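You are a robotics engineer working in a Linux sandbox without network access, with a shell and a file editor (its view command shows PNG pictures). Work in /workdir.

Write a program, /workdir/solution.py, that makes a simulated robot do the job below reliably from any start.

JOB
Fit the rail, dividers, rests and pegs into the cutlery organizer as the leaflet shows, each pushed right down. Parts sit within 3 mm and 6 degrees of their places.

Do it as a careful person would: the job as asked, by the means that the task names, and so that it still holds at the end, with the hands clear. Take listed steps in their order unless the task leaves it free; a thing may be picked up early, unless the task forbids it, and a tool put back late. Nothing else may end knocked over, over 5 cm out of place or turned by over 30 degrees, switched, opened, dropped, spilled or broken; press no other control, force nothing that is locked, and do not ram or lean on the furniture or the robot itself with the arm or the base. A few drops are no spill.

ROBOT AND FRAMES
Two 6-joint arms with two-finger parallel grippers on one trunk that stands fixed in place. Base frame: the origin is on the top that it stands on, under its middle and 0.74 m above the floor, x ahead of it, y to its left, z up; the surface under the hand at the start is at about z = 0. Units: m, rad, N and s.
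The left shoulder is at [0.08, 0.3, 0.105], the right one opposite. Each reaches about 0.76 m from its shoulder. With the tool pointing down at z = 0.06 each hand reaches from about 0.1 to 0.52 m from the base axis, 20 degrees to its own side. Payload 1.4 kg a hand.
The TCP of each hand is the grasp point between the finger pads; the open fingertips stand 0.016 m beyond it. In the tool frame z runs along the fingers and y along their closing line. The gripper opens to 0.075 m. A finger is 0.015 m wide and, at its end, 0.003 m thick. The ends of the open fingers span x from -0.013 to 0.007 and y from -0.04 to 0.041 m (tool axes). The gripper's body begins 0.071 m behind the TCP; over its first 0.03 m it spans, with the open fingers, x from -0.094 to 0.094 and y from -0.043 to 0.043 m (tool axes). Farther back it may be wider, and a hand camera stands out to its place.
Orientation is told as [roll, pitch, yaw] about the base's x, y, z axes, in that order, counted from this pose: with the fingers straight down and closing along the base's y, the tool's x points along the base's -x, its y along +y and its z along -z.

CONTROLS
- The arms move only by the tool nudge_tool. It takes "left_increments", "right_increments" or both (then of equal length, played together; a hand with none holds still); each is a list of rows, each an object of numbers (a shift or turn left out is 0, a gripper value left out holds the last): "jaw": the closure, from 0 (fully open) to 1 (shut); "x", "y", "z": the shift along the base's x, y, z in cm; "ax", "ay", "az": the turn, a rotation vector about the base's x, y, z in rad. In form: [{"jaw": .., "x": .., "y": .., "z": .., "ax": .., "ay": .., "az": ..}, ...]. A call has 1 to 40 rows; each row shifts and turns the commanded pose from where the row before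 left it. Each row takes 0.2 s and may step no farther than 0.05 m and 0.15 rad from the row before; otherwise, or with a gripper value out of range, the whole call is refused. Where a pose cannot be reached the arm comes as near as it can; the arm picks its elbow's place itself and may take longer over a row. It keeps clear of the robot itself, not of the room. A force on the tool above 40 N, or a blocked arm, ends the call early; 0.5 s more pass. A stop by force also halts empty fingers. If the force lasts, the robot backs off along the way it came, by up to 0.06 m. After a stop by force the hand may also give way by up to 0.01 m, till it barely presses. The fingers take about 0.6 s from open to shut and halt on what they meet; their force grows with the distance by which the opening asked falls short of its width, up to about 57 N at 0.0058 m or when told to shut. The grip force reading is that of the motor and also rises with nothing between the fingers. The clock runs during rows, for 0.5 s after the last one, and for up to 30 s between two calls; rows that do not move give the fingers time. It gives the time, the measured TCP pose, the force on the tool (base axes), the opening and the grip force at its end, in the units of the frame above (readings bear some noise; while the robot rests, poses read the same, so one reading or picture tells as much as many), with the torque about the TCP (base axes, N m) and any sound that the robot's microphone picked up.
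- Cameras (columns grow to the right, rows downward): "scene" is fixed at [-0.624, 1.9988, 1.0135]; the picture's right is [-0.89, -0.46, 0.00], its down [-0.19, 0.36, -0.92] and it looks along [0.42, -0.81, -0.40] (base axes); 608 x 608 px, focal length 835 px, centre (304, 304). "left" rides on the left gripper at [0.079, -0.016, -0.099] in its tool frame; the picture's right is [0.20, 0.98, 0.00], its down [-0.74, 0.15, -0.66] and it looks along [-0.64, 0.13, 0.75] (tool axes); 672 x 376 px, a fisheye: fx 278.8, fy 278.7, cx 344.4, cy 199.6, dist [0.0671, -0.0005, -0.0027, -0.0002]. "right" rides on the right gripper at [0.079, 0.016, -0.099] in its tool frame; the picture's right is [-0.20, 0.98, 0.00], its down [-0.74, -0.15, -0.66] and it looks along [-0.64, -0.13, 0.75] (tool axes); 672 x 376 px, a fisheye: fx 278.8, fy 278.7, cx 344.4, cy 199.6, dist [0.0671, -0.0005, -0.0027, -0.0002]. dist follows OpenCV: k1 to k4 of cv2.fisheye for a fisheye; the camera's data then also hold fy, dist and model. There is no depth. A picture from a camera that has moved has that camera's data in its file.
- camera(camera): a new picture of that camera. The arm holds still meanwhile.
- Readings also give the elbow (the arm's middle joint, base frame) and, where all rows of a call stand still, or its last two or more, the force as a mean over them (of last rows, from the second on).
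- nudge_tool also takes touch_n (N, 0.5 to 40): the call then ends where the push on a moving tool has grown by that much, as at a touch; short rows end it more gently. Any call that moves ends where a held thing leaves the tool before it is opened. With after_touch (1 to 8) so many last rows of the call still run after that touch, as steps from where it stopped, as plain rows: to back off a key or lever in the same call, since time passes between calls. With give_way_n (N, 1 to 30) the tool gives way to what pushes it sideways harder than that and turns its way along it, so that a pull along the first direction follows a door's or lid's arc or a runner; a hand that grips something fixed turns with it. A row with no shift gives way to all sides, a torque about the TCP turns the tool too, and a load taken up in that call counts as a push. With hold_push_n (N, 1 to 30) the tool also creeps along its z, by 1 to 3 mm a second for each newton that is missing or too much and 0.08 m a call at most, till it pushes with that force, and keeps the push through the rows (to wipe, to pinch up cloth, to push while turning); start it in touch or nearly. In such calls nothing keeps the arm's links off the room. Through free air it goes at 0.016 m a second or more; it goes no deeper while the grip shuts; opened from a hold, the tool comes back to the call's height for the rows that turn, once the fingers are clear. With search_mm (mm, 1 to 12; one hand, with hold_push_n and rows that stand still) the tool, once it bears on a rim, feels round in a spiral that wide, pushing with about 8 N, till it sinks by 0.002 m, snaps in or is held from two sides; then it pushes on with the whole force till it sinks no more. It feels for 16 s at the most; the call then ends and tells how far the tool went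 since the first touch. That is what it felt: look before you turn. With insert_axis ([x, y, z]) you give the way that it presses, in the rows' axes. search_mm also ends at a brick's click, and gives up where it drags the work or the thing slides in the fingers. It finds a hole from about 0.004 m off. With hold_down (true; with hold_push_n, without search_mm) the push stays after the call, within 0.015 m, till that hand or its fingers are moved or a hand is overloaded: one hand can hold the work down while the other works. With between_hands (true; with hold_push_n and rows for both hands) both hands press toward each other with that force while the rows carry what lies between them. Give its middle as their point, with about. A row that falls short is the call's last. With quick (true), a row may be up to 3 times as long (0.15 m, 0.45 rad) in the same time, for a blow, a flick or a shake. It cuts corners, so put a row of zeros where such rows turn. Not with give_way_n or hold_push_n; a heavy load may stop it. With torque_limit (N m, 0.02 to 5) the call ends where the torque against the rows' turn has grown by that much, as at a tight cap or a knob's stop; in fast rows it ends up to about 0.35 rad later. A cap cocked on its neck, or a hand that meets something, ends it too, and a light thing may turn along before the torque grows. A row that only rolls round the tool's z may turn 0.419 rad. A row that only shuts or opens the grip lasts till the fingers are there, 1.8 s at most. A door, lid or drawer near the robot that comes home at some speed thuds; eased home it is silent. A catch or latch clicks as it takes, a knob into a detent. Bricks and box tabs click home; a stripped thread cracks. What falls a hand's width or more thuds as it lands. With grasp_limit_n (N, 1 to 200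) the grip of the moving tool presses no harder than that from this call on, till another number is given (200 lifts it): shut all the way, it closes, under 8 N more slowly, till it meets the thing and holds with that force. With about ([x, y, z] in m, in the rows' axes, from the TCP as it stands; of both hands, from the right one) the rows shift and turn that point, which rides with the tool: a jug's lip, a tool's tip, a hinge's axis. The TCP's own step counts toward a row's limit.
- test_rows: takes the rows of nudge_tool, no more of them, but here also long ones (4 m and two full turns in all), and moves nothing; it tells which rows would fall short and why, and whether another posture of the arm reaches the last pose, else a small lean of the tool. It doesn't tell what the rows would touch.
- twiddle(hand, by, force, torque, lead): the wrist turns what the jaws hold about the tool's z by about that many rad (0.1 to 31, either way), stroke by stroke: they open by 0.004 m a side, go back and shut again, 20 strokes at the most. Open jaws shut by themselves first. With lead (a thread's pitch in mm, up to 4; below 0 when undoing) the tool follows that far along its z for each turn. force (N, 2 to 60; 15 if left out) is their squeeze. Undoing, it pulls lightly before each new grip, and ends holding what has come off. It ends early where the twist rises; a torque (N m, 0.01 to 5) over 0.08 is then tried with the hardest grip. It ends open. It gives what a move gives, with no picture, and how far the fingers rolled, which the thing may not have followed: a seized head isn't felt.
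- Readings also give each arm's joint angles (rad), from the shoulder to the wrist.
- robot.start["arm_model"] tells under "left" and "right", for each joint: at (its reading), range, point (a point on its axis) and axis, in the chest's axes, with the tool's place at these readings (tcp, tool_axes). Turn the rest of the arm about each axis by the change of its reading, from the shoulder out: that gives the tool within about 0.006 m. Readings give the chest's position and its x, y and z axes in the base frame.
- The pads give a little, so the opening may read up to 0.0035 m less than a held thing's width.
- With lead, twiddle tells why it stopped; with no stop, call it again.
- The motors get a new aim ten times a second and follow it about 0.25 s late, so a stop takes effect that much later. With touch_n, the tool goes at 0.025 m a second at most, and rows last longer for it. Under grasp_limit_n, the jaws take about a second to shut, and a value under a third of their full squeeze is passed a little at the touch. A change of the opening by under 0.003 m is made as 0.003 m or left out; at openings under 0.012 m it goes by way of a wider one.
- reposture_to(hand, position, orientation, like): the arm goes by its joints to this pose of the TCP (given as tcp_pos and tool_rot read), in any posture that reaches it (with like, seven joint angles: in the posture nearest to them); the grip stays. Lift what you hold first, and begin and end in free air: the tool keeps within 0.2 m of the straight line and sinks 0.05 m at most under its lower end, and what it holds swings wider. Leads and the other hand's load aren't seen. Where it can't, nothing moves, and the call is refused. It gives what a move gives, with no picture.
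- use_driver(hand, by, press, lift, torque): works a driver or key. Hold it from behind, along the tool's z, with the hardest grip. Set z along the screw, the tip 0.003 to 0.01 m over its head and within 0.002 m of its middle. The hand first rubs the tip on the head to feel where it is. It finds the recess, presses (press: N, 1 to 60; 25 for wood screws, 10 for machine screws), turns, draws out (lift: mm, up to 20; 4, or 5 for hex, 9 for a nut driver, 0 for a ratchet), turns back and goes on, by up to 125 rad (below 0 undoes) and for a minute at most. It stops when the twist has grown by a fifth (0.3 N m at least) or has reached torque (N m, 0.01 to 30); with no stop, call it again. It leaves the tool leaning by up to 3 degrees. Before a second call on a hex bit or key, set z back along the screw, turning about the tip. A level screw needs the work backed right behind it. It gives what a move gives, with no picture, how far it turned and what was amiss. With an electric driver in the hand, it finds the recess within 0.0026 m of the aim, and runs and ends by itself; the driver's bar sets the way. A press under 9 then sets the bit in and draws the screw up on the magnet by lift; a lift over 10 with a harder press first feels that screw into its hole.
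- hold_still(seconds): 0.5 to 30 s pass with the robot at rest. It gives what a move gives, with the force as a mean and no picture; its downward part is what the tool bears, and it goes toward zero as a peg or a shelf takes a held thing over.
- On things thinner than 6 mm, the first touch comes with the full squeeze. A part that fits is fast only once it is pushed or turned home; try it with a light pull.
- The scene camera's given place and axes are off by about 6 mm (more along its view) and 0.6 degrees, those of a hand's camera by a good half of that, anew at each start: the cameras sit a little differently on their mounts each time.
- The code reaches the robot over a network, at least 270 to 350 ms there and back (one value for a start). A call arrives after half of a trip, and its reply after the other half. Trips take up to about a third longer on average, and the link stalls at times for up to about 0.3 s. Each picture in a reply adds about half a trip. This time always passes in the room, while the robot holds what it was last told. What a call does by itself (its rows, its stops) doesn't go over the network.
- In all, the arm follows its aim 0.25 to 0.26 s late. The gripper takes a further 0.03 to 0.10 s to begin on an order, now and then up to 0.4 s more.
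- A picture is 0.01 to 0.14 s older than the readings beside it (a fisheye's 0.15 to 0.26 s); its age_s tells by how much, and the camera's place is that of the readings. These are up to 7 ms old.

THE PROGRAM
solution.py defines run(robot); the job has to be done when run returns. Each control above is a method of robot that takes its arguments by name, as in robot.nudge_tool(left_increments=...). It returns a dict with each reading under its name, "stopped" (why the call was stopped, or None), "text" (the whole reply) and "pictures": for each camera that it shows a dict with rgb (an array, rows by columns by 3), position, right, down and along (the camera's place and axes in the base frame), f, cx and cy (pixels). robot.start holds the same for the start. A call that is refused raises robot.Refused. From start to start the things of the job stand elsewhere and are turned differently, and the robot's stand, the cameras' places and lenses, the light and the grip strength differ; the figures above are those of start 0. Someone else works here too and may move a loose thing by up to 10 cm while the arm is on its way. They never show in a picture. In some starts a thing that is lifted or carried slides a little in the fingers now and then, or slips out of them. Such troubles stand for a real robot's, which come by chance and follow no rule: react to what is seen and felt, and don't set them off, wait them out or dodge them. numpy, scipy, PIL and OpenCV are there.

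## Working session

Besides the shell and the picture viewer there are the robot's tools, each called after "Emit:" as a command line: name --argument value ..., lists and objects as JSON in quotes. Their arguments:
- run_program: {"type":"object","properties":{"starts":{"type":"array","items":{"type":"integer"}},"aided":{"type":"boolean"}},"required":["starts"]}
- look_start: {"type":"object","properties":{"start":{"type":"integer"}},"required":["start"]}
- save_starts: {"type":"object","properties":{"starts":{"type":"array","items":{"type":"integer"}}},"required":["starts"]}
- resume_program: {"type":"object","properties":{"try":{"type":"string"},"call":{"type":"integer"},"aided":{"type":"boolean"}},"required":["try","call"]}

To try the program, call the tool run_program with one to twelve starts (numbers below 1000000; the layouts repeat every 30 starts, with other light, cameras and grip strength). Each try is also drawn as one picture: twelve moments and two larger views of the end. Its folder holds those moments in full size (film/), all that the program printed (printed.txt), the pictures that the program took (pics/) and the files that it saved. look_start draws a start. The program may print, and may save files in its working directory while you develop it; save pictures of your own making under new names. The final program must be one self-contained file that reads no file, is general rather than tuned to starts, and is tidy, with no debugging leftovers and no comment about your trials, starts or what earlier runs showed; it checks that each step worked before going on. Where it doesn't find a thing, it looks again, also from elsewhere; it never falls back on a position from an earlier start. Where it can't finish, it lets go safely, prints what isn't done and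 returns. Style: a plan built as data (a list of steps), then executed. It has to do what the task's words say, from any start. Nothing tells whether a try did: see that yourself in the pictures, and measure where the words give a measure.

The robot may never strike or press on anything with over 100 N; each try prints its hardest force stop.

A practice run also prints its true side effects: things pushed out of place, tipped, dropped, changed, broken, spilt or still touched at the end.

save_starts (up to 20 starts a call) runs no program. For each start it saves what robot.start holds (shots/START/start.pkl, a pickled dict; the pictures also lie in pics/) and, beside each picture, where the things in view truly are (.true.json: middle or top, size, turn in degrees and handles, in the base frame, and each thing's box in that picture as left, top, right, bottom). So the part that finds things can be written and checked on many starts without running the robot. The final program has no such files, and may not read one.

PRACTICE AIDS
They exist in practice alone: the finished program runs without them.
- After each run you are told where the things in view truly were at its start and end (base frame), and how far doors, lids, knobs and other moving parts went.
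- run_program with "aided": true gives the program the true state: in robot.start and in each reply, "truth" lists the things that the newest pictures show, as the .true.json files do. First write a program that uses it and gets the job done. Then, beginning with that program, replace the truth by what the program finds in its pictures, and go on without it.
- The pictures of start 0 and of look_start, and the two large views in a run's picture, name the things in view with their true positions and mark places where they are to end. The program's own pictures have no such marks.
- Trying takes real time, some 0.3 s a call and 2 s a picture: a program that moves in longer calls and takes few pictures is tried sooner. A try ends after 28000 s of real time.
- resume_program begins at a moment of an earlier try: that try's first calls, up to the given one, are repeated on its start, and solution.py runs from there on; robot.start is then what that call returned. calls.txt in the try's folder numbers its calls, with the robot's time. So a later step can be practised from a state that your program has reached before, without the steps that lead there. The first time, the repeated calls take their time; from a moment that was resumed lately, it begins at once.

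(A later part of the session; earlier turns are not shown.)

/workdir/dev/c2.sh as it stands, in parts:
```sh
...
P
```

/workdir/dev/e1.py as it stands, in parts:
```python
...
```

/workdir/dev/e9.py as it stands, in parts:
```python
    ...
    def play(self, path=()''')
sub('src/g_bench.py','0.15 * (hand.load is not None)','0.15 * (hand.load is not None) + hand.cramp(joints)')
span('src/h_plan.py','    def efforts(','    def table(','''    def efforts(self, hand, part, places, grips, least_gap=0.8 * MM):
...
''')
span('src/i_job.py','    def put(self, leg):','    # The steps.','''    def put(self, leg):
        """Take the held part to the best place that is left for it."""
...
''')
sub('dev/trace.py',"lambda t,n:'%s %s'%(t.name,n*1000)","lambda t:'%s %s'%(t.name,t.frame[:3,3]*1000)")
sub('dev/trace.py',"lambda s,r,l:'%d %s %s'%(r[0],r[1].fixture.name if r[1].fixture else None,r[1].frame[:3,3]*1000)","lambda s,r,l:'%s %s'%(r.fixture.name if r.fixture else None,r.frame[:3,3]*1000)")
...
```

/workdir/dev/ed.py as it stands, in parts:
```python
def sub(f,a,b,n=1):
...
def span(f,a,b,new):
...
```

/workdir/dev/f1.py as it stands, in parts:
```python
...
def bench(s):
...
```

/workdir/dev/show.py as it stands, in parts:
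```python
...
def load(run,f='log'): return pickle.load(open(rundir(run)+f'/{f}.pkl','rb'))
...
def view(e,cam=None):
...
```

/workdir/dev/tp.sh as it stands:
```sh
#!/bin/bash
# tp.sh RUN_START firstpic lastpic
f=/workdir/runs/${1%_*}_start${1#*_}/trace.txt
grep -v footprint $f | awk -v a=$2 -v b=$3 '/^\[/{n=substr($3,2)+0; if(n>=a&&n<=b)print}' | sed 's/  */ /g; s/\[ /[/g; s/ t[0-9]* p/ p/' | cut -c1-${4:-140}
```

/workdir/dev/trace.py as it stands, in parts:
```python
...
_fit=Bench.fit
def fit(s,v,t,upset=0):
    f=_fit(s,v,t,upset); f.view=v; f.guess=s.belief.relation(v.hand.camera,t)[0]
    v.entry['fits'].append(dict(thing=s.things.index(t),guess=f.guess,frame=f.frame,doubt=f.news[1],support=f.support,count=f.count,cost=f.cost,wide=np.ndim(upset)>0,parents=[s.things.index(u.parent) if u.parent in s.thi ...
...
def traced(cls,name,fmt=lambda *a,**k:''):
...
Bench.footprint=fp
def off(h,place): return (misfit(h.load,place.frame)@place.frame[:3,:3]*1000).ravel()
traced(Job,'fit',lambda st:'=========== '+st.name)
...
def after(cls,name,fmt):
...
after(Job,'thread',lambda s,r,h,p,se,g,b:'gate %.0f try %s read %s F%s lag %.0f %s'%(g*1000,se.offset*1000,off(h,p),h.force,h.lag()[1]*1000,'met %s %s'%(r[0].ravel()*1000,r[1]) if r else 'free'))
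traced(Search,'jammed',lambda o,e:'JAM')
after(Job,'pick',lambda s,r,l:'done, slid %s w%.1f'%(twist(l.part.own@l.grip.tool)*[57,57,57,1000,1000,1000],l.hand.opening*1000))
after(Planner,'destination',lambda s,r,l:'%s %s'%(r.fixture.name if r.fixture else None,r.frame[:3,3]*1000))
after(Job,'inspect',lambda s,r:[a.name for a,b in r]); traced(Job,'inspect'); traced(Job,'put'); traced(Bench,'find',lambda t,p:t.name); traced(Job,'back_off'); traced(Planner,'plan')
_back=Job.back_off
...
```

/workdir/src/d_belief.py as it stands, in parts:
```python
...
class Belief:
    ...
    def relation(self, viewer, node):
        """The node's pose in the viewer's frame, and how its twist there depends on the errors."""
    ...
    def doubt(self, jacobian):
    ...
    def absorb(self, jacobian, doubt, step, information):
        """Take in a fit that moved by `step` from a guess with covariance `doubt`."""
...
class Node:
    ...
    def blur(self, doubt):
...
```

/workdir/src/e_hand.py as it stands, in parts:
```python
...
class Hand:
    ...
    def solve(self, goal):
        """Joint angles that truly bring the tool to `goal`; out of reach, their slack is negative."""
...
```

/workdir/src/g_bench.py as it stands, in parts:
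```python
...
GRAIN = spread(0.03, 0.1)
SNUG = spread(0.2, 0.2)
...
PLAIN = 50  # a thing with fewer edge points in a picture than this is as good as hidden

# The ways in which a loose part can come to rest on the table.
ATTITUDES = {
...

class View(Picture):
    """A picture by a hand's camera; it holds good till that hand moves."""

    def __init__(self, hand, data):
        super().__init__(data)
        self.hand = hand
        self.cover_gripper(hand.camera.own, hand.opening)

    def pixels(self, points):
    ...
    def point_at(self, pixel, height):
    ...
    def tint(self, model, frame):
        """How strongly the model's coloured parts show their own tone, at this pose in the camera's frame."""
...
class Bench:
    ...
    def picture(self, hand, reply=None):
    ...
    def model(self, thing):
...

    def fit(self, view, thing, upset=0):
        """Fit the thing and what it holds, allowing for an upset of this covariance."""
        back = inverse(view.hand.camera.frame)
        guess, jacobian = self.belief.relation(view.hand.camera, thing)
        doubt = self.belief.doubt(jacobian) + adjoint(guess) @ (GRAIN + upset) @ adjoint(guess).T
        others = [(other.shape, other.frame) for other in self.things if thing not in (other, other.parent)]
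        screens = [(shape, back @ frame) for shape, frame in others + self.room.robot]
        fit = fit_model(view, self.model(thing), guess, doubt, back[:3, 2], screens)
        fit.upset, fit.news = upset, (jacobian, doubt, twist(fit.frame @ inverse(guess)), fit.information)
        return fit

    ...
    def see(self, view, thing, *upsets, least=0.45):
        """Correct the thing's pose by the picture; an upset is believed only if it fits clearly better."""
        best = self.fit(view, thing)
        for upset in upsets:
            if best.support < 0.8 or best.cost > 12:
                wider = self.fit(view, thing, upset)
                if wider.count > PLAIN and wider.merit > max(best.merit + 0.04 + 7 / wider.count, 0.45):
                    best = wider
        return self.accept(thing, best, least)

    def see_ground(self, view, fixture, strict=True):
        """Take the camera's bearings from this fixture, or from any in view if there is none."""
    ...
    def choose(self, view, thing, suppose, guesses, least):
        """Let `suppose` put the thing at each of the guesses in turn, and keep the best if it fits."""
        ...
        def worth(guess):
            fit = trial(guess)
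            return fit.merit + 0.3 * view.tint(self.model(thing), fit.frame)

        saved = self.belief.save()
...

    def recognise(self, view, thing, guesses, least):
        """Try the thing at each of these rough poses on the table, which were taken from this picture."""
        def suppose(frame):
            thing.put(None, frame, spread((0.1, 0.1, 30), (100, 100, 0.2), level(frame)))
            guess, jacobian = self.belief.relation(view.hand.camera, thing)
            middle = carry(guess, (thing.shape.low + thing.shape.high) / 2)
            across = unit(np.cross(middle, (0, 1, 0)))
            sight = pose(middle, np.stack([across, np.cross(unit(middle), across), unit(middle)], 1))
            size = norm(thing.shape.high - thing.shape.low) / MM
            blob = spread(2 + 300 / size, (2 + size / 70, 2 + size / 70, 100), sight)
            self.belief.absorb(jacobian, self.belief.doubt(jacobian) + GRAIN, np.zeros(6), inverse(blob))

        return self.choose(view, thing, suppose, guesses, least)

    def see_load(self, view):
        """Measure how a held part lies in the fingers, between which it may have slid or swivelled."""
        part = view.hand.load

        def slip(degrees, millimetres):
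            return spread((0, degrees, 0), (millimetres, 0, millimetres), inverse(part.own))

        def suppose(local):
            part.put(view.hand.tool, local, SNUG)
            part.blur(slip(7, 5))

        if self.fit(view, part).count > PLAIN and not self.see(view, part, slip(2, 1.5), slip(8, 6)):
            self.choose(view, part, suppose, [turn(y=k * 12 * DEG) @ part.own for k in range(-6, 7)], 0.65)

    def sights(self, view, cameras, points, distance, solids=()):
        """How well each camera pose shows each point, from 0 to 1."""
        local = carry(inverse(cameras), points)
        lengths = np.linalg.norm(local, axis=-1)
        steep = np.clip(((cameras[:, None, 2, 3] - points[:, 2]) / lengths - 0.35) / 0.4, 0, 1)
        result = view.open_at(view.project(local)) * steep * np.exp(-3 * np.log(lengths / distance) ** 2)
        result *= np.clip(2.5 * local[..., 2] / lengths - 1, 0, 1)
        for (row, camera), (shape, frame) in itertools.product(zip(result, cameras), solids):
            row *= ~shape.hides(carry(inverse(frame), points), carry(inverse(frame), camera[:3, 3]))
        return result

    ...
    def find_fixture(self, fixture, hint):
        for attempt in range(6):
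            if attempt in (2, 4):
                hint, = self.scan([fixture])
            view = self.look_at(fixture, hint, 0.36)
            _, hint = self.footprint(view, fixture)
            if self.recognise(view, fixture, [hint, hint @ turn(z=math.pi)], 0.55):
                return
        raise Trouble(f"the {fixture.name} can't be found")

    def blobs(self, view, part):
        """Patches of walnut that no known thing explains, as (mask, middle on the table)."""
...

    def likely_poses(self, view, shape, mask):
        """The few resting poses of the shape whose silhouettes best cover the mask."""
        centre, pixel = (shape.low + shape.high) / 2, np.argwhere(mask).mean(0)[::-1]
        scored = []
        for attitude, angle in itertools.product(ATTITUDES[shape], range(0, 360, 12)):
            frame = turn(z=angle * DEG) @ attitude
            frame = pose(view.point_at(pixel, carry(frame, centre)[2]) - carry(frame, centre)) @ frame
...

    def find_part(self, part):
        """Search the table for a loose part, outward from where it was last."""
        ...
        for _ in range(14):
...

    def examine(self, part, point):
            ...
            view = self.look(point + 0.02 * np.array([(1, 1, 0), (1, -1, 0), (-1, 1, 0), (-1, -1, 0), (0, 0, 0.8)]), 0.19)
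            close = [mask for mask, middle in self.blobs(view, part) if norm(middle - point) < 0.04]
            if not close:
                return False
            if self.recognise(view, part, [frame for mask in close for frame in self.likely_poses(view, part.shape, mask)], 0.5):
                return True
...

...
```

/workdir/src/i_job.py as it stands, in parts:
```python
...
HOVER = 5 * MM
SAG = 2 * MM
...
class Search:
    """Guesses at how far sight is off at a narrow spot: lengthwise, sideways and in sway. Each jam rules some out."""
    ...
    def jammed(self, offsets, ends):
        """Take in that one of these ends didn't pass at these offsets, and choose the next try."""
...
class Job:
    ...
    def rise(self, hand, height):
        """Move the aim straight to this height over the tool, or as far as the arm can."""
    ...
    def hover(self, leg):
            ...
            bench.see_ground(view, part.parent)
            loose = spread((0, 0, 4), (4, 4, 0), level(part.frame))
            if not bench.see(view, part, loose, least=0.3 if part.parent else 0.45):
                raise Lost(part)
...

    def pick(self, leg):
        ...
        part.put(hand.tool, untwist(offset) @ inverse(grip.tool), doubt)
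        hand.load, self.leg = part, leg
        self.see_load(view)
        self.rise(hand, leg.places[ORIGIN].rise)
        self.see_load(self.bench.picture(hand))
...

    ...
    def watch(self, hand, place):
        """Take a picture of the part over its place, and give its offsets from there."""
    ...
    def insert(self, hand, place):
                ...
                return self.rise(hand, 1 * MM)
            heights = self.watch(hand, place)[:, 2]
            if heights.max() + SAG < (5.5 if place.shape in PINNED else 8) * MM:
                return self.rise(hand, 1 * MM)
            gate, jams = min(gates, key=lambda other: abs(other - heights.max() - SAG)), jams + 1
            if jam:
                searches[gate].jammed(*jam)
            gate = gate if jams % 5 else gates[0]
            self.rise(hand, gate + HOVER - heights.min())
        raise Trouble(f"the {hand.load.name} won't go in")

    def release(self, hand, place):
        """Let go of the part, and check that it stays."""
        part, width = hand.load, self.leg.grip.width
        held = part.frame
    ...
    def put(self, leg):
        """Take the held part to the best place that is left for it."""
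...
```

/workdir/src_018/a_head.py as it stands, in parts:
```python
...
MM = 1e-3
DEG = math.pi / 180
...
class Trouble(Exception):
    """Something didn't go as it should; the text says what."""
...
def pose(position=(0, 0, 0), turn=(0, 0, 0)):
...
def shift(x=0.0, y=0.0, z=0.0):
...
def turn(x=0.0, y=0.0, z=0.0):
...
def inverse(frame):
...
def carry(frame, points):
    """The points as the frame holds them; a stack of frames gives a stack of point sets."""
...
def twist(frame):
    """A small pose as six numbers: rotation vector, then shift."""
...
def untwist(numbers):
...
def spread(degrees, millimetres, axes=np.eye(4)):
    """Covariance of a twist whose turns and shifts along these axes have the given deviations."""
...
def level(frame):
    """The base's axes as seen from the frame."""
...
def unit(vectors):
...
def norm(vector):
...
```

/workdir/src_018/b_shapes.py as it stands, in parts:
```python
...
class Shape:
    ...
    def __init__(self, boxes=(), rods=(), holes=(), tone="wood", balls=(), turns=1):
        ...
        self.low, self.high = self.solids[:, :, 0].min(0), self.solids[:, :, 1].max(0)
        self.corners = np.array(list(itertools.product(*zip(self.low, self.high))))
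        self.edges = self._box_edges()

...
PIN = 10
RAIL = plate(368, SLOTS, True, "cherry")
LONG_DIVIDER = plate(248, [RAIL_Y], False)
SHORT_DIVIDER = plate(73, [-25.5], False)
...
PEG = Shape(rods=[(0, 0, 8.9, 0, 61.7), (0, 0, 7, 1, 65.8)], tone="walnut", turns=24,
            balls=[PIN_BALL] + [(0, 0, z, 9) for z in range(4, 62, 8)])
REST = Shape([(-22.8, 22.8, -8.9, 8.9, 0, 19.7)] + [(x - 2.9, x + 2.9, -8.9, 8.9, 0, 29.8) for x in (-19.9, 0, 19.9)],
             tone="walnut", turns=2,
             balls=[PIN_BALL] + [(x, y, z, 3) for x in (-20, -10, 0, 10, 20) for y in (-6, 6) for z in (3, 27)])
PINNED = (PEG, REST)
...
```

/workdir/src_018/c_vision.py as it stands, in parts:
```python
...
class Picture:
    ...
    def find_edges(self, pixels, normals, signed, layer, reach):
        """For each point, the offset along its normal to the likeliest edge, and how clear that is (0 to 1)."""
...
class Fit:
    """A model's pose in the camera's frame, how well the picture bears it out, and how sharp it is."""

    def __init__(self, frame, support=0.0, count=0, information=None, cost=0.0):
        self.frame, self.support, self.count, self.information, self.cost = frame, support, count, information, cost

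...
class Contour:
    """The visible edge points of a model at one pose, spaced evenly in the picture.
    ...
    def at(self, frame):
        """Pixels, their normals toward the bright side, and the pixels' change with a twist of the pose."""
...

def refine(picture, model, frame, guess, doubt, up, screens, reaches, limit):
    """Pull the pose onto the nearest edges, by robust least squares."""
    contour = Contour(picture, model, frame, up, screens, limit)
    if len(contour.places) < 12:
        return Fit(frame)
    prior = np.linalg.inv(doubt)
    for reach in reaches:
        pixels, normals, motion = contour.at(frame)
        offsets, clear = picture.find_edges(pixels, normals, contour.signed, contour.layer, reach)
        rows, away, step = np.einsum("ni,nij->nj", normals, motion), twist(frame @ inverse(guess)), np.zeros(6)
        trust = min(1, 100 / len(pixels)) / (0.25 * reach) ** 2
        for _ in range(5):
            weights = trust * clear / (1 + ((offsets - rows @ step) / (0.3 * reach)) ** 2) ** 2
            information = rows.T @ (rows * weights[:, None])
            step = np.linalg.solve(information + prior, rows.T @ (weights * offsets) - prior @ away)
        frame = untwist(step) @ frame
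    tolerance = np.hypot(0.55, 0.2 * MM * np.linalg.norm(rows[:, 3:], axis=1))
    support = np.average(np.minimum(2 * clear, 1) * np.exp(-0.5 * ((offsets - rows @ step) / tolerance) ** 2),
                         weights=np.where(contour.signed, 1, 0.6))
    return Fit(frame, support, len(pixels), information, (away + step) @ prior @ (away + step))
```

```bash
cd /workdir; python3 - <<'E'
import re,glob,collections,numpy as np
H=collections.defaultdict(list)
for f in sorted(glob.glob('runs/02[13]_start*/trace.txt')):
    if 'start40' in f: continue
    L=open(f).read().split('\n'); name=None; last=None
    for i,l in enumerate(L):
        m=re.search(r'\] pick (\w+)',l)
        if m and m.group(1)!='done,' and m.group(1)!='done': name=m.group(1)
        if '] thread' in l: last=l
        if '] watch' in l and last and ' met ' in last:
            v=[float(x) for x in re.search(r'watch \[([^\]]*)\]',l).group(1).split()]
            H[name,'jam' if 'JAM' in L[i+1] else 'ok'].append(round(max(v[2],v[5]),1)); last=None
        if '] insert' in l: last=None
for k,v in sorted(H.items()):
    print(k,len(v),sorted(v) if k[1]=='jam' else np.percentile(v,[0,5,50,95,100]))
E
```

```text
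('long', 'jam') 17 [32.2, 32.7, 33.1, 33.5, 33.8, 37.0, 41.5, 44.0, 44.1, 44.2, 44.4, 44.9, 45.0, 45.4, 45.5, 45.5, 46.5]
('long', 'ok') 53 [-3.4  -2.02  0.3   2.54  3.3 ]
('peg', 'jam') 8 [8.8, 9.6, 9.7, 10.1, 10.1, 10.1, 10.4, 10.5]
('peg', 'ok') 102 [-0.8  -0.6  -0.05  0.4   1.  ]
('rail', 'jam') 11 [24.3, 33.7, 35.4, 36.2, 37.2, 37.3, 37.3, 37.4, 37.6, 39.1, 39.9]
('rail', 'ok') 17 [0.2  0.28 1.2  3.54 4.5 ]
('rest', 'jam') 43 [5.2, 5.2, 5.2, 7.7, 7.9, 7.9, 8.0, 8.0, 8.1, 8.1, 8.2, 8.2, 8.2, 8.3, 8.3, 8.3, 8.4, 8.4, 8.5, 8.5, 8.5, 8.5, 8.5, 8.5, 8.5, 8.5, 8.5, 8.6, 8.6, 8.6, 8.6, 8.6, 8.6, 8.6, 8.7, 8.7, 8.7, 8.8, 9.1, 9.7, 9.7, 14.6, 14.7]
('rest', 'ok') 70 [-1.5   -1.255 -0.4    0.355  0.6  ]
('short', 'jam') 1 [21.9]
('short', 'ok') 34 [-1.6   -0.635  0.25   3.235  3.6  ]
```

```bash
cd /workdir/dev; cat ed.py; cp -r ../src ../src_023; python3 - <<'E'
from ed import *
span('c_vision.py','def refine(','    return Fit(frame, support, len(pixels), information, (away + step) @ prior @ (away + step))\n','XXX') if False else None
s=open('../src/c_vision.py').read()
s=s[:s.index('def refine(')]+'''def refine(picture, model, frame, guess, doubt, up, screens, reaches, limit):
    """Pull the pose onto the nearest edges, by robust least squares.

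    A seventh unknown lets all edges lie a little toward their bright side, as bevels and blur make them seem to.
    """
    contour = Contour(picture, model, frame, up, screens, limit)
    if len(contour.places) < 12:
        return Fit(frame)
    prior, bias = np.eye(7), 0.0
    prior[:6, :6] = np.linalg.inv(doubt)
    for reach in reaches:
        pixels, normals, motion = contour.at(frame)
        rows = np.einsum("ni,nij->nj", normals, motion)
        per_mm = np.linalg.norm(rows[:, 3:], axis=1) * MM
        rows = np.column_stack([rows, contour.signed * np.hypot(0.2, 0.1 * per_mm)])
        offsets, clear = picture.find_edges(pixels + bias * rows[:, 6:] * normals, normals, contour.signed, contour.layer, reach)
        away, step, width = np.append(twist(frame @ inverse(guess)), bias), np.zeros(7), np.hypot(0.3 * reach, 0.2 * per_mm)
        for _ in range(5):
            weights = min(1.4, 140 / len(pixels)) * clear * (width / (width ** 2 + (offsets - rows @ step) ** 2)) ** 2
            information = rows.T @ (rows * weights[:, None])
            step = np.linalg.solve(information + prior, rows.T @ (weights * offsets) - prior @ away)
        frame, bias = untwist(step[:6]) @ frame, bias + step[6]
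    closeness = np.exp(-0.5 * (offsets - rows @ step) ** 2 / (0.55 ** 2 + (0.2 * per_mm) ** 2))
    support = np.average(np.minimum(2 * clear, 1) * closeness, weights=np.where(contour.signed, 1, 0.6))
    information -= np.outer(information[6], information[6]) / (information[6, 6] + 1)
    return Fit(frame, support, len(pixels), information[:6, :6], (away + step) @ prior @ (away + step))
'''
s=s.replace("information=None, cost","information=np.zeros((6, 6)), cost")
open('../src/c_vision.py','w').write(s)
E
cat > v_n.py <<'E'
CFG=dict(first_wide=False,margin=(0.025,5.5))
E
GOOD=0.85 H="(4,0.5,0.5),(3,1.5,6)" ./c2.sh n none
```

```text
def sub(f,a,b,n=1):
    f='/workdir/'+f; s=open(f).read(); assert a in s,(f,a); open(f,'w').write(s.replace(a,b,n))
def span(f,a,b,new):
    f='/workdir/'+f; s=open(f).read(); i=s.index(a); j=s.index(b,i+1) if b else len(s); open(f,'w').write(s[:i]+new+s[j:])
== n none
long divider  n55 mean [0.3 0.1 0.1] rms [0.97 0.42 1.05] >2mm 6 >3.5 1 wides 18 sup 0.81 rot 1.12
peg           n102 mean [-0.1 -0.2  0.1] rms [0.54 0.63 0.73] >2mm 2 >3.5 1 wides 2 sup 0.70 rot 0.47
rail          n18 mean [-0.6 -0.1  0.3] rms [1.21 0.36 0.58] >2mm 3 >3.5 0 wides 5 sup 0.81 rot 1.20
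rest          n50 mean [-0.4  0.  -0.4] rms [1.05 0.89 0.78] >2mm 10 >3.5 0 wides 7 sup 0.75 rot 0.75
short divider n36 mean [-0.1 -0.1  0.6] rms [0.72 0.7  1.26] >2mm 7 >3.5 0 wides 8 sup 0.75 rot 1.23
```

```bash
cd /workdir/dev; rm -f /tmp/res_*; python3 - <<'E'
from ed import *
G='src/g_bench.py'
sub(G,'''            if best.support < 0.8 or best.cost > 12:''','''            if best.support < 0.85 or best.cost > 12:''')
sub(G,'best.merit + 0.04 + 7 / wider.count','best.merit + 0.025 + 5.5 / wider.count')
span(G,'# The ways in which a loose part','class View','''# The ways in which a loose part can come to rest on a level floor.
ATTITUDES = {
    REST: [shift(z=PIN * MM), shift(z=8.9 * MM) @ turn(x=90 * DEG), shift(z=10.3 * MM) @ turn(y=26.8 * DEG)],
    PEG: [shift(z=PIN * MM), shift(z=8.9 * MM) @ turn(x=90 * DEG)],
    **dict.fromkeys((RAIL, LONG_DIVIDER, SHORT_DIVIDER), [shift()]),
}


def upset(shape, frame, tumbled, degrees, millimetres):
    """The covariance of a turn and a shift on the floor; a thing that has tumbled may also lean on something."""
    lean, lift = (12, 4) if tumbled else (0.1, 0.2)
    return spread((lean, lean, degrees), (millimetres, millimetres, lift), pose(shape.middle) @ level(frame))


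''')
sub('src/b_shapes.py','''        self.corners = np.array(list(itertools.product(*zip(self.low, self.high))))
''','''        self.corners, self.middle = np.array(list(itertools.product(*zip(self.low, self.high)))), (self.low + self.high) / 2
''')
sub(G,'def fit(self, view, thing, upset=0):','def fit(self, view, thing, slack=0):')
sub(G,'(GRAIN + upset) @','(GRAIN + slack) @')
sub(G,'fit.upset, fit.news = upset,','fit.upset, fit.news = slack,')
sub(G,'''        for upset in upsets:
            if best.support < 0.85 or best.cost > 12:
                wider = self.fit(view, thing, upset)''','''        for slack in upsets:
            if best.support < 0.85 or best.cost > 12:
                wider = self.fit(view, thing, slack)''')
sub(G,'''            return fit.merit + 0.3 * view.tint(self.model(thing), fit.frame)
''','''            freedom = np.linalg.slogdet(np.eye(6) + fit.information @ fit.news[1])[1]
            return fit.merit + 0.3 * view.tint(self.model(thing), fit.frame) - 0.004 * freedom
''')
span(G,'    def recognise(','    def sights(','''    def recognise(self, view, thing, guesses, least):
        """Try the thing at rough poses taken from this picture, each as (fixture under it, pose, whether tumbled)."""
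        def suppose(guess):
            fixture, frame, tumbled = guess
            thing.put(fixture, inverse(fixture.frame) @ frame if fixture else frame, upset(thing.shape, frame, tumbled, 30, 100))
            seen, jacobian = self.belief.relation(view.hand.camera, thing)
            middle = carry(seen, thing.shape.middle)
            across = unit(np.cross(middle, (0, 1, 0)))
            sight = pose(middle, np.stack([across, np.cross(unit(middle), across), unit(middle)], 1))
            size = norm(thing.shape.high - thing.shape.low) / MM
            blob = spread(2 + 300 / size + 10 * tumbled, (2 + size / 70, 2 + size / 70, 100), sight)
            self.belief.absorb(jacobian, self.belief.doubt(jacobian) + GRAIN, np.zeros(6), inverse(blob))

        return self.choose(view, thing, suppose, guesses, least)

    def see_load(self, view):
        """Measure how a held part lies in the fingers, between which it may have swivelled or slid."""
        part = view.hand.load

        def slip(degrees, across, down):
            return spread((0, degrees, 0), (across, 0, down), inverse(part.own))

        def suppose(local):
            part.put(view.hand.tool, local, SNUG)
            part.blur(slip(7, 4, 6))

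        if self.fit(view, part).count > PLAIN and not self.see(view, part, slip(4, 0.5, 0.5), slip(3, 1.5, 6)):
            self.choose(view, part, suppose, [turn(y=k * 12 * DEG) @ part.own for k in range(-6, 7)], 0.65)

    def feel_load(self, view, excess):
        """Take in that a held part hangs this much lower than thought, and let the picture tell the rest anew."""
        part = view.hand.load
        part.error = part.error @ inverse(part.frame) @ shift(z=-excess) @ part.frame
        part.blur(spread(0.5, (3, 3, 0.3), level(part.frame)))
        self.see(view, part)

''')
sub(G,'[hint, hint @ turn(z=math.pi)], 0.55)','[(None, frame, False) for frame in (hint, hint @ turn(z=math.pi))], 0.55)')
span(G,'    def likely_poses(','    def find_part(','''    def set_down(self, view, pixel, shape, attitude):
        """The fixture, if any, that a part rests on whose middle is seen at this pixel, and the part's pose."""
        def on_floor(height):
            middle = carry(attitude, shape.middle)
            return pose(view.point_at(pixel, height + middle[2]) - middle) @ attitude

        for fixture in (self.tray, self.rack, self.board):
            slab, back = fixture.shape.boxes[0], inverse(fixture.frame)
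            standing, sunk = on_floor(slab[2, 1]), on_floor(slab[2, 1] - PIN * MM)
            if attitude[2, 2] > 0.99 and any(norm((back @ sunk)[:2, 3] - hole[:2]) < 12 * MM for hole in fixture.shape.holes):
                return fixture, sunk
            if (abs(carry(back @ standing, shape.middle) - slab.mean(1)) < np.diff(slab)[:, 0] / 2)[:2].all():
                return fixture, standing
        return None, on_floor(0)

    def likely_poses(self, view, shape, mask):
        """The few resting poses of the shape whose silhouettes best cover the mask, as guesses to recognise it by."""
        pixel, scored = np.argwhere(mask).mean(0)[::-1], []
        for attitude, angle in itertools.product(ATTITUDES[shape], range(0, 360, 12)):
            if attitude[2, 2] < 0.99 or angle < 360 / len(shape.turns):
                fixture, frame = self.set_down(view, pixel, shape, turn(z=angle * DEG) @ attitude)
                silhouette = view.silhouette(shape, frame) & (view.blind == 0)
                scored.append(((silhouette & mask).sum() / (silhouette | mask).sum(), fixture, frame))
        best = sorted(scored, key=lambda entry: -entry[0])[:8]
        return [(fixture, frame, tumbled) for _, fixture, frame in best for tumbled in (False, True)]

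''')
sub(G,'''            close = [mask for mask, middle in self.blobs(view, part) if norm(middle - point) < 0.04]
''','''            self.see_ground(view, None)
            close = [mask for mask, middle in self.blobs(view, part) if norm(middle - point) < 0.04]
''')
sub(G,'[frame for mask in close for frame in self.likely_poses(view, part.shape, mask)], 0.5)','[guess for mask in close for guess in self.likely_poses(view, part.shape, mask)], 0.55)')
J='src/i_job.py'
sub(J,'''            loose = spread((0, 0, 4), (4, 4, 0), level(part.frame))
            if not bench.see(view, part, loose, least=0.3 if part.parent else 0.45):''','''            moved, tumbled = (upset(part.shape, part.frame, leaning, 4, 4) for leaning in (False, not part.parent))
            if not bench.see(view, part, moved, tumbled, least=0.3 if part.parent else 0.45):''')
sub(J,'''        hand.load, self.leg = part, leg
        self.see_load(view)
''','''        hand.load, self.leg = part, leg
        self.bench.see(view, part)
''')
span(J,'            heights = self.watch(hand, place)[:, 2]','        raise Trouble(f"the {hand.load.name} won','''            heights = self.watch(hand, place)[:, 2]
            if heights.max() < (3.5 if place.shape in PINNED else 10) * MM:
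                return self.rise(hand, 1 * MM)
            gate, jams = min(gates, key=lambda other: abs(other - heights.max() - SAG)), jams + 1
            excess = heights.max() - gate
            if jam and place.shape in PINNED and 1.5 * MM < abs(excess) < 12 * MM:
                self.bench.feel_load(hand.view, excess)
                heights, searches[gate] = heights - excess, Search(place.shape, self.bench.random)
            elif jam:
                searches[gate].jammed(*jam)
            gate = gate if jams % 5 else gates[0]
            self.rise(hand, gate + HOVER - heights.min())
''')
E
grep -n "upset" ../src/*.py | cut -c1-170; sed -i 's/def fit(s,v,t,upset=0):/def fit(s,v,t,upset=0):/' trace.py; cat t1.py | head -40
```

```text
../src/g_bench.py:36:def upset(shape, frame, tumbled, degrees, millimetres):
../src/g_bench.py:129:        """Fit the thing and what it holds, allowing for an upset of this covariance."""
../src/g_bench.py:136:        fit.upset, fit.news = slack, (jacobian, doubt, twist(fit.frame @ inverse(guess)), fit.information)
../src/g_bench.py:142:        thing.blur(fit.upset)
../src/g_bench.py:146:    def see(self, view, thing, *upsets, least=0.45):
../src/g_bench.py:147:        """Correct the thing's pose by the picture; an upset is believed only if it fits clearly better."""
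../src/g_bench.py:149:        for slack in upsets:
../src/g_bench.py:190:            thing.put(fixture, inverse(fixture.frame) @ frame if fixture else frame, upset(thing.shape, frame, tumbled, 30, 100))
../src/i_job.py:114:            moved, tumbled = (upset(part.shape, part.frame, leaning, 4, 4) for leaning in (False, not part.parent))
from show import *
np.set_printoptions(precision=1,suppress=True,linewidth=200)
N={'rail':'cross rail','long divider':'long divider','short divider':'short divider','peg':'dish peg','rest':'cutlery rest'}
L=load(sys.argv[1]); E=pickle.load(open(rundir(sys.argv[1])+'/end.pkl','rb'))
for i in range(int(sys.argv[2]),int(sys.argv[3]),int(sys.argv[4]) if len(sys.argv)>4 else 1):
    e=L[i]
    if e['load'] is None: continue
    t=[t for t in E if t['name']=='cutlery organizer'][0]; F=inverse(flat(*t['centre'][:2],t['yaw']*DEG))
    n,f=e['things'][e['load']]; s=SH[n]; B=inverse(e['things'][0][1])@f
    c=carry(B,(s.low+s.high)/2-(0,0,0.005*(s in PINNED)))*1000
    C=[u for u in e['truth'] if u['name']==N[n]]
    if not C: continue
    u=min(C,key=lambda u:norm(carry(F,u['centre'])*1000-c))
    print(i,n,'belief',c,'tilt %.1f'%(math.acos(B[2,2])/DEG),'truth-belief',carry(F,u['centre'])*1000-c,'tilt',u['tilt'],u['foot_top_z'])
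```

```bash
cd /workdir/dev; cat mk.sh; python3 - <<'E'
from ed import *
G='src/g_bench.py'; J='src/i_job.py'
sub(G,'def upset(shape','def stirred(shape'); sub(G,'upset(thing.shape, frame, tumbled, 30, 100)','stirred(thing.shape, frame, tumbled, 30, 100)')
sub(G,'thing, slack=0):','thing, upset=0):'); sub(G,'(GRAIN + slack)','(GRAIN + upset)'); sub(G,'fit.news = slack,','fit.news = upset,')
sub(G,'for slack in upsets','for upset in upsets'); sub(G,'self.fit(view, thing, slack)','self.fit(view, thing, upset)')
sub(J,'''            moved, tumbled = (upset(part.shape, part.frame, leaning, 4, 4) for leaning in (False, not part.parent))
            if not bench.see(view, part, moved, tumbled, least''','''            upsets = [stirred(part.shape, part.frame, tumbled, 4, 4) for tumbled in sorted({False, not part.parent})]
            if not bench.see(view, part, *upsets, least''')
span(J,'            excess = heights.max() - gate','            gate = gate if jams % 5','''            excess = heights.max() - gate
            misjudged = jam and place.shape in PINNED and 1.5 * MM < abs(excess) < 12 * MM
            if misjudged:
                self.bench.feel_load(hand.view, excess)
                heights -= excess
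            if jam and not (misjudged and jams < 3):
                searches[gate].jammed(*jam)
''')
sub('dev/trace.py',"traced(Search,","traced(Bench,'feel_load',lambda v,e:'FEEL %.1f'%(e*1000))\ntraced(Search,")
sub('dev/trace.py',"def off(h,place)","def off(h,place)")
s=open('trace.py').read()
s=s.replace("after(Job,'inspect'","after(Bench,'examine',lambda s,r,t,p:'-> %s %s %s tilt %.0f'%(r,t.parent and t.parent.name,t.frame[:3,3]*1000,math.acos(min(1,t.frame[2,2]))/DEG))\nafter(Job,'inspect'",1)
open('trace.py','w').write(s)
E
(cat trace.py; echo "PLAN=PLAN[6:9]") > /tmp/t_rests.py; cd ..; dev/mk.sh /tmp/t_rests.py; tail -2 solution.py
```

```text
#!/bin/bash
# usage: dev/mk.sh [experiment.py]
cd /workdir; cat src/*.py $1 > solution.py; python3 -m py_compile solution.py && wc -l solution.py
1993 solution.py
    finally: dump()
PLAN=PLAN[6:9]
```

Emit:
run_program --starts '[40,47,45,48]' --aided true

```text
start 40: the program ran to its end; ended at 1645 s after 669 calls; force stops 0; side effects: none; picture: runs/024_start40/film.png
truly, at the start (base frame, m): cutlery organizer middle [0.309, 0.089, 0.03], turned 76.0 degrees; cross rail middle [0.36, 0.48, 0.028], turned 0.0 degrees; long divider middle [0.305, 0.44, 0.028], turned 0.0 degrees; long divider middle [0.305, 0.4, 0.028], turned 0.0 degrees; long divider middle [0.305, 0.36, 0.028], turned 0.0 degrees; short divider middle [0.393, -0.185, 0.028], turned 0.0 degrees; short divider middle [0.393, -0.255, 0.028], turned 0.0 degrees; dish peg middle [0.26, -0.165, 0.043], turned -90.0 degrees; dish peg middle [0.26, -0.22, 0.043], turned -90.0 degrees; dish peg middle [0.26, -0.275, 0.043], turned -90.0 degrees; dish peg middle [0.315, -0.165, 0.043], turned -90.0 degrees; dish peg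 middle [0.315, -0.22, 0.043], turned -90.0 degrees; dish peg middle [0.315, -0.275, 0.043], turned -90.0 degrees; cutlery rest middle [0.013, -0.12, 0.02], turned 58.0 degrees; cutlery rest middle [0.2, -0.22, 0.025], turned -90.0 degrees; cutlery rest middle [0.273, -0.368, 0.02], turned 46.0 degrees
truly, at the end (base frame, m): cutlery organizer middle [0.309, 0.089, 0.03], turned 76.0 degrees; cross rail middle [0.36, 0.48, 0.028], turned 0.0 degrees; long divider middle [0.305, 0.44, 0.028], turned 0.0 degrees; long divider middle [0.305, 0.4, 0.028], turned 0.0 degrees; long divider middle [0.305, 0.36, 0.028], turned 0.0 degrees; short divider middle [0.393, -0.185, 0.028], turned 0.0 degrees; short divider middle [0.393, -0.255, 0.028], turned 0.0 degrees; dish peg middle [0.26, -0.165, 0.043], turned -90.0 degrees; dish peg middle [0.26, -0.22, 0.043], turned -90.0 degrees; dish peg middle [0.26, -0.275, 0.043], turned -90.0 degrees; dish peg middle [0.315, -0.165, 0.043], turned -90.0 degrees; dish peg middle [0.315, -0.22, 0.043], turned -90.0 degrees; dish peg middle [0.315, -0.275, 0.043], turned -90.0 degrees; cutlery rest middle [0.29, 0.058, 0.025], turned 75.0 degrees; cutlery rest middle [0.262, -0.056, 0.025], turned -104.0 degrees; cutlery rest middle [0.276, 0.001, 0.025], turned 75.0 degrees
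All parts are fitted.
JUDGE OK [0.8 1. ]
cpu 62 pictures 140 troubles 2 jams 35

start 47: the program ran to its end; ended at 438 s after 141 calls; force stops 0; side effects: none; picture: runs/024_start47/film.png
truly, at the start (base frame, m): cutlery organizer middle [0.344, 0.195, 0.03], turned -94.0 degrees; cross rail middle [0.36, 0.58, 0.028], turned 0.0 degrees; long divider middle [0.305, 0.54, 0.028], turned 0.0 degrees; long divider middle [0.305, 0.5, 0.028], turned 0.0 degrees; long divider middle [0.305, 0.46, 0.028], turned 0.0 degrees; short divider middle [0.393, -0.085, 0.028], turned 0.0 degrees; short divider middle [0.393, -0.155, 0.028], turned 0.0 degrees; dish peg middle [0.26, -0.065, 0.043], turned -90.0 degrees; dish peg middle [0.26, -0.12, 0.043], turned -90.0 degrees; dish peg middle [0.26, -0.175, 0.043], turned -90.0 degrees; dish peg middle [0.315, -0.065, 0.043], turned -90.0 degrees; dish peg middle [0.315, -0.12, 0.043], turned -90.0 degrees; dish peg middle [0.315, -0.175, 0.043], turned -90.0 degrees; cutlery rest middle [0.161, -0.059, 0.02], turned 137.0 degrees; cutlery rest middle [0.148, -0.149, 0.02], turned 165.0 degrees; cutlery rest middle [0.261, -0.323, 0.02], turned -80.0 degrees
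truly, at the end (base frame, m): cutlery organizer middle [0.344, 0.195, 0.03], turned -94.0 degrees; cross rail middle [0.36, 0.58, 0.028], turned 0.0 degrees; long divider middle [0.305, 0.54, 0.028], turned 0.0 degrees; long divider middle [0.305, 0.5, 0.028], turned 0.0 degrees; long divider middle [0.305, 0.46, 0.028], turned 0.0 degrees; short divider middle [0.393, -0.085, 0.028], turned 0.0 degrees; short divider middle [0.393, -0.155, 0.028], turned 0.0 degrees; dish peg middle [0.26, -0.065, 0.043], turned -90.0 degrees; dish peg middle [0.26, -0.12, 0.043], turned -90.0 degrees; dish peg middle [0.26, -0.175, 0.043], turned -90.0 degrees; dish peg middle [0.315, -0.065, 0.043], turned -90.0 degrees; dish peg middle [0.315, -0.12, 0.043], turned -90.0 degrees; dish peg middle [0.315, -0.175, 0.043], turned -90.0 degrees; cutlery rest middle [0.161, -0.059, 0.02], turned 137.0 degrees; cutlery rest middle [0.365, 0.346, 0.025], turned -94.0 degrees; cutlery rest middle [0.361, 0.286, 0.025], turned -94.0 degrees
JUDGE BAD rest 2(1,0,17) rest 3(57,0,0) n2 [0.6 0. ]
CRASH RuntimeError('development limit')
cpu 50 pictures 38 troubles 10 jams 0

start 45: the program ran to its end; ended at 435 s after 152 calls; force stops 0; side effects: none; picture: runs/024_start45/film.png
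truly, at the start (base frame, m): cutlery organizer middle [0.315, 0.315, 0.03], turned 97.0 degrees; cross rail middle [0.36, 0.68, 0.028], turned 0.0 degrees; long divider middle [0.305, 0.64, 0.028], turned 0.0 degrees; long divider middle [0.305, 0.6, 0.028], turned 0.0 degrees; long divider middle [0.305, 0.56, 0.028], turned 0.0 degrees; short divider middle [0.393, 0.015, 0.028], turned 0.0 degrees; short divider middle [0.393, -0.055, 0.028], turned 0.0 degrees; dish peg middle [0.26, 0.035, 0.043], turned -90.0 degrees; dish peg middle [0.26, -0.02, 0.043], turned -90.0 degrees; dish peg middle [0.26, -0.075, 0.043], turned -90.0 degrees; dish peg middle [0.315, 0.035, 0.043], turned -90.0 degrees; dish peg middle [0.315, -0.02, 0.043], turned -90.0 degrees; dish peg middle [0.315, -0.075, 0.043], turned -90.0 degrees; cutlery rest middle [0.031, 0.112, 0.02], turned 151.0 degrees; cutlery rest middle [0.093, -0.016, 0.02], turned -5.0 degrees; leaflet middle [0.582, 0.288, 0.133], turned -90.0 degrees
truly, at the end (base frame, m): cutlery organizer middle [0.315, 0.315, 0.03], turned 97.0 degrees; cross rail middle [0.36, 0.68, 0.028], turned 0.0 degrees; long divider middle [0.305, 0.64, 0.028], turned 0.0 degrees; long divider middle [0.305, 0.6, 0.028], turned 0.0 degrees; long divider middle [0.305, 0.56, 0.028], turned 0.0 degrees; short divider middle [0.393, 0.015, 0.028], turned 0.0 degrees; short divider middle [0.393, -0.055, 0.028], turned 0.0 degrees; dish peg middle [0.26, 0.035, 0.043], turned -90.0 degrees; dish peg middle [0.26, -0.02, 0.043], turned -90.0 degrees; dish peg middle [0.26, -0.075, 0.043], turned -90.0 degrees; dish peg middle [0.315, 0.035, 0.043], turned -90.0 degrees; dish peg middle [0.315, -0.02, 0.043], turned -90.0 degrees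; dish peg middle [0.315, -0.075, 0.043], turned -90.0 degrees; cutlery rest middle [0.317, 0.222, 0.025], turned 98.0 degrees; cutlery rest middle [0.325, 0.163, 0.025], turned -83.0 degrees; cutlery rest middle [0.31, 0.279, 0.025], turned 97.0 degrees
All parts are fitted.
JUDGE OK [1.5 1. ]
cpu 28 pictures 39 troubles 0 jams 0

start 48: the program ran to its end; ended at 538 s after 192 calls; force stops 0; side effects: none; picture: runs/024_start48/film.png
truly, at the start (base frame, m): cutlery organizer middle [0.325, 0.003, 0.03], turned -86.0 degrees; cross rail middle [0.36, 0.38, 0.028], turned 0.0 degrees; long divider middle [0.305, 0.34, 0.028], turned 0.0 degrees; long divider middle [0.305, 0.3, 0.028], turned 0.0 degrees; long divider middle [0.305, 0.26, 0.028], turned 0.0 degrees; short divider middle [0.393, -0.285, 0.028], turned 0.0 degrees; short divider middle [0.393, -0.355, 0.028], turned 0.0 degrees; dish peg middle [0.26, -0.265, 0.043], turned -90.0 degrees; dish peg middle [0.26, -0.32, 0.043], turned -90.0 degrees; dish peg middle [0.26, -0.375, 0.043], turned -90.0 degrees; dish peg middle [0.315, -0.265, 0.043], turned -90.0 degrees; dish peg middle [0.315, -0.32, 0.043], turned -90.0 degrees; dish peg middle [0.315, -0.375, 0.043], turned -90.0 degrees; cutlery rest middle [0.004, -0.121, 0.02], turned 80.0 degrees; cutlery rest middle [0.193, -0.48, 0.02], turned -177.0 degrees; leaflet middle [0.601, -0.016, 0.133], turned -90.0 degrees
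truly, at the end (base frame, m): cutlery organizer middle [0.325, 0.003, 0.03], turned -86.0 degrees; cross rail middle [0.36, 0.38, 0.028], turned 0.0 degrees; long divider middle [0.305, 0.34, 0.028], turned 0.0 degrees; long divider middle [0.305, 0.3, 0.028], turned 0.0 degrees; long divider middle [0.305, 0.26, 0.028], turned 0.0 degrees; short divider middle [0.393, -0.285, 0.028], turned 0.0 degrees; short divider middle [0.393, -0.355, 0.028], turned 0.0 degrees; dish peg middle [0.26, -0.265, 0.043], turned -90.0 degrees; dish peg middle [0.26, -0.32, 0.043], turned -90.0 degrees; dish peg middle [0.26, -0.375, 0.043], turned -90.0 degrees; dish peg middle [0.315, -0.265, 0.043], turned -90.0 degrees; dish peg middle [0.315, -0.32, 0.043], turned -90.0 degrees; dish peg middle [0.315, -0.375, 0.043], turned -90.0 degrees; cutlery rest middle [0.329, 0.096, 0.025], turned 94.0 degrees; cutlery rest middle [0.333, 0.039, 0.025], turned -86.0 degrees; cutlery rest middle [0.325, 0.155, 0.025], turned -86.0 degrees
All parts are fitted.
JUDGE OK [1.1 0. ]
cpu 31 pictures 47 troubles 0 jams 0
```

```bash
cd /workdir; grep -E "examine ->|pick rest|pick done|FEEL|TROUBLE|====" runs/024_start40/trace.txt | grep -v "in put" | sed 's/  */ /g' | cut -c1-130 | head -40; echo;  grep -E "examine ->|pick rest|pick done|FEEL|TROUBLE|====" runs/024_start47/trace.txt | grep -v "in put"| sed 's/  */ /g' | cut -c1-130 | head -20
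```

```text
[19 t79 p8] fit =========== rest 1
[23 t89 p10] examine -> True board [ 195.9 -218.7 15.7] tilt 0
[25 t95 p11] examine -> True None [ 262.8 -367.5 10. ] tilt 0
[29 t104 p13] examine -> True None [ 8.9 -115.2 10.1] tilt 0
[29 t104 p13] pick rest right cost 7.3 at [ 193.4 -217.1 15.7] tool [ 0. 0. 27.] tilt 0.20
[36 t127 p16] pick done, slid [ 0.5 -0.7 -0.1 -2. 0. 1.2] w17.4
[63 t195 p20] feel_load FEEL -3.6
[119 t324 p31] feel_load FEEL -4.3
[183 t472 p43] feel_load FEEL -4.0
[246 t618 p55] feel_load FEEL -4.3
[247 t621 p55] TROUBLE in insert the rest won't go in
[276 t692 p59] feel_load FEEL -4.2
[333 t822 p71] feel_load FEEL -4.2
[396 t969 p83] feel_load FEEL -3.6
[436 t1056 p93] feel_load FEEL -1.9
[461 t1120 p96] feel_load FEEL -4.3
[462 t1123 p96] TROUBLE in insert the rest won't go in
[479 t1164 p100] pick rest left cost 8.6 at [ 194.6 -216.5 15.7] tool [ 6. -0. 27.] tilt 0.50
[490 t1198 p104] pick done, slid [-0.1 0.1 0.1 -2.4 0. -2.3] w17.4
[523 t1278 p109] fit =========== rest 2
[523 t1278 p109] pick rest right cost 8.1 at [ 262.6 -369. 10. ] tool [ 0. 0. 27.] tilt 0.20
[531 t1304 p112] pick done, slid [0.1 0. 0.2 0.8 0. 0.6] w17.1
[562 t1381 p117] fit =========== rest 3
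[562 t1381 p117] pick rest right cost 8.7 at [ 12.1 -115.1 10.1] tool [ 0. 0. 23.] tilt 0.50
[570 t1403 p120] pick done, slid [ 0.1 0.7 -0.3 -0.2 0.2 -1.1] w17.1
[594 t1465 p124] feel_load FEEL -2.3

[19 t81 p8] fit =========== rest 1
[24 t97 p10] examine -> True None [ 156.6 -148.6 10. ] tilt 0
[27 t110 p11] examine -> True None [ 272.1 -322.9 10. ] tilt 0
[32 t125 p13] examine -> True None [177.2 -57.1 1.9] tilt 26
[32 t125 p13] pick rest left cost 8.6 at [ 160.1 -147.9 10. ] tool [ 0. 0. 23.] tilt 0.40
[40 t147 p16] pick done, slid [ 0.1 1.4 -0.6 -0.7 -0. -3.8] w17.1
[71 t226 p21] fit =========== rest 2
[71 t226 p21] pick rest right cost 16.1 at [ 272.2 -322.7 10. ] tool [ 0. 0. 27.] tilt 0.20
[79 t248 p24] pick done, slid [ 0.3 0.5 0.4 -0.6 0. 1. ] w17.4
[97 t295 p29] pick rest left cost 7.5 at [ 211.9 -116.3 15.8] tool [ 0. 0. 27.] tilt 0.30
[108 t331 p32] pick done, slid [ 0. 0.9 -0.1 0.2 -0. -0.2] w17.1
[140 t415 p37] fit =========== rest 3
[140 t415 p37] TROUBLE in plan no grip brings a rest to its place
[140 t415 p37] TROUBLE in plan no grip brings a rest to its place
[140 t415 p37] TROUBLE in plan no grip brings a rest to its place
[140 t415 p37] TROUBLE in plan no grip brings a rest to its place
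[140 t415 p37] TROUBLE in plan no grip brings a rest to its place
[140 t415 p37] TROUBLE in plan no grip brings a rest to its place
[140 t415 p37] TROUBLE in plan no grip brings a rest to its place
[140 t415 p37] TROUBLE in plan no grip brings a rest to its place
```

```bash
cd /workdir; dev/tp.sh 024_40 14 23 | grep -v "put\|insert"; cd dev; python3 e1.py 024_40 16 24 | cut -c1-130;  COLS=3 CROP=260,120,420,290 python3 show.py 024_40 2.8 15 16 20 20r 104 103
```

```text
[31 p14] fit board 0.64 n900 c1 [1. 0.7 -0.5 0.1 0. 0.1] 
[31 p14] fit rest 0.59 n313 c1 [0. 0.1 0. 0. 0. 0.1] 
[34 p15] fit board 0.59 n900 c2 [1.1 -0. 0. 0. 0. -0.1] 
[34 p15] fit rest 0.58 n138 c3 [0.1 -0.1 0.1 -0.4 0.4 -0.1] 
[36 p16] fit rest 0.63 n133 c4 [2.8 -0.1 -1.7 -0.1 -1.1 -0. ] WIDE 
[36 p16] pick done, slid [0.5 -0.7 -0.1 -2. 0. 1.2] w17.4
[36 p16] destination organizer [257.8 -53.6 15.3]
[38 p17] fit organizer 0.84 n900 c3 [-0.5 -1.2 1.7 -0.2 -0.2 0. ] 
[38 p17] fit rest 0.56 n133 c2 [0.2 -0.1 -0.2 -0. 0. 0. ] 
[38 p17] watch [0.8 0.3 81.7 0.8 0.5 81.6] F[1.4 1.8 1.3] w17.4
[40 p18] fit organizer 0.81 n900 c5 [1.1 -0.2 0.9 -0.1 -0.1 0. ] 
[40 p18] fit rest 0.59 n135 c2 [1. -0.1 -0.9 -0. -1.5 -0. ] WIDE 
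[40 p18] watch [1.2 -0.3 48. 1.2 -0.5 49.2] F[-0.8 -1. -0.3] w17.4
[53 p18] thread gate 44 try [0. 0. 0.] read [-0.7 0.1 15.5 -0.7 0.1 15.6] F[0.1 0.5 0.4] lag -1 free
[54 p19] fit organizer 0.80 n900 c2 [-0.2 0.3 0.3 -0. -0. 0. ] 
[54 p19] watch [-0.5 -0.1 15.3 -0.5 -0.1 15.3] F[0.1 0.5 0.4] w17.4
[62 p19] thread gate 10 try [0. 0. 0.] read [0.2 -0.5 5.5 0.2 -0.5 5.6] F[0.2 0.4 8.9] lag -1 met [0.5 -0.6 6.5 0.5 -0.7 6.6] [0, 1]
[63 p20] fit organizer 0.78 n900 c3 [-0.4 -0.5 -1. 0. 0.1 -0.1] 
[63 p20] watch [0.6 -0.3 6.2 0.6 -0.2 6.4] F[0.2 0.4 8.9] w17.4
[63 p20] feel_load FEEL -3.6
[63 p20] fit rest 0.46 n22 c3 [-0.3 -0.5 0.5 -0. -0.8 0. ] REJECT
[65 p21] fit organizer 0.78 n900 c8 [0. 0.1 0.8 -0. -0. 0. ] 
[65 p21] watch [1.2 -0.7 14. 1.2 -0.5 14.1] F[-0.6 -0.9 -0.7] w17.4
[70 p21] thread gate 10 try [0. 0. 0.] read [-0.4 0.3 8.6 -0.4 0.2 8.6] F[-0.7 -1.3 16.1] lag 1 met [-0.7 -0.1 8.9 -0.7 -0.2 8.8] [0, 1]
[71 p22] fit organizer 0.78 n900 c3 [-0.7 0. -1.7 0.1 0.2 -0. ] 
[71 p22] watch [0.2 0.2 9.8 0.2 0.2 9.9] F[-0.7 -1.3 16.1] w17.4
[71 p22] jammed JAM
[73 p23] fit organizer 0.76 n900 c18 [0.8 -0.1 1.5 -0.1 -0.1 0. ] WIDE 
[73 p23] watch [1. -0.2 14.1 1. -0.3 14.1] F[-1.6 -1. -1.2] w17.4
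[78 p23] thread gate 10 try [0.6 0.2 -0. ] read [-0.1 1.2 9.4 -0.1 1.1 9.3] F[0.2 0.8 9.3] lag 1 met [0. 0.9 9.9 0. 0.9 9.8] [0, 1]
16 rest bel [-323.952   30.296   63.056] true-bel [-1.269  0.954  1.944] yaw bel 14.4 true -166.0 [46. 18. 40.] tilt [-1.035  0.48
17 rest bel [-151.706   10.285  106.781] true-bel [-2.54   0.727  2.219] yaw bel 0.3 true -180.0 [46. 18. 40.] tilt [ 0.097 -0.609
18 rest bel [-151.564    9.721   73.676] true-bel [-3.652  1.048  3.324] yaw bel -0.2 true -181.0 [46. 18. 40.] tilt [-1.522  0.55
19 rest bel [-152.96     9.883   40.383] true-bel [-3.468  1.615  3.617] yaw bel -0.0 true -181.0 [46. 18. 40.] tilt [-0.044  0.06
20 rest bel [-151.942    9.773   35.029] true-bel [-3.516  1.967 -0.029] yaw bel 0.2 true -180.0 [46. 18. 40.] tilt [-0.179  0.299
21 rest bel [-151.284    9.438   39.128] true-bel [-2.962  1.573 -1.128] yaw bel 0.2 true -180.0 [46. 18. 40.] tilt [-0.138  0.282
22 rest bel [-152.285   10.239   34.924] true-bel [-3.173  1.501  0.076] yaw bel -0.1 true -181.0 [46. 18. 40.] tilt [-0.152  0.25
23 rest bel [-151.481    9.778   39.195] true-bel [-3.007  2.204 -1.195] yaw bel -0.2 true -181.0 [46. 18. 40.] tilt [-0.093  0.22
140
```

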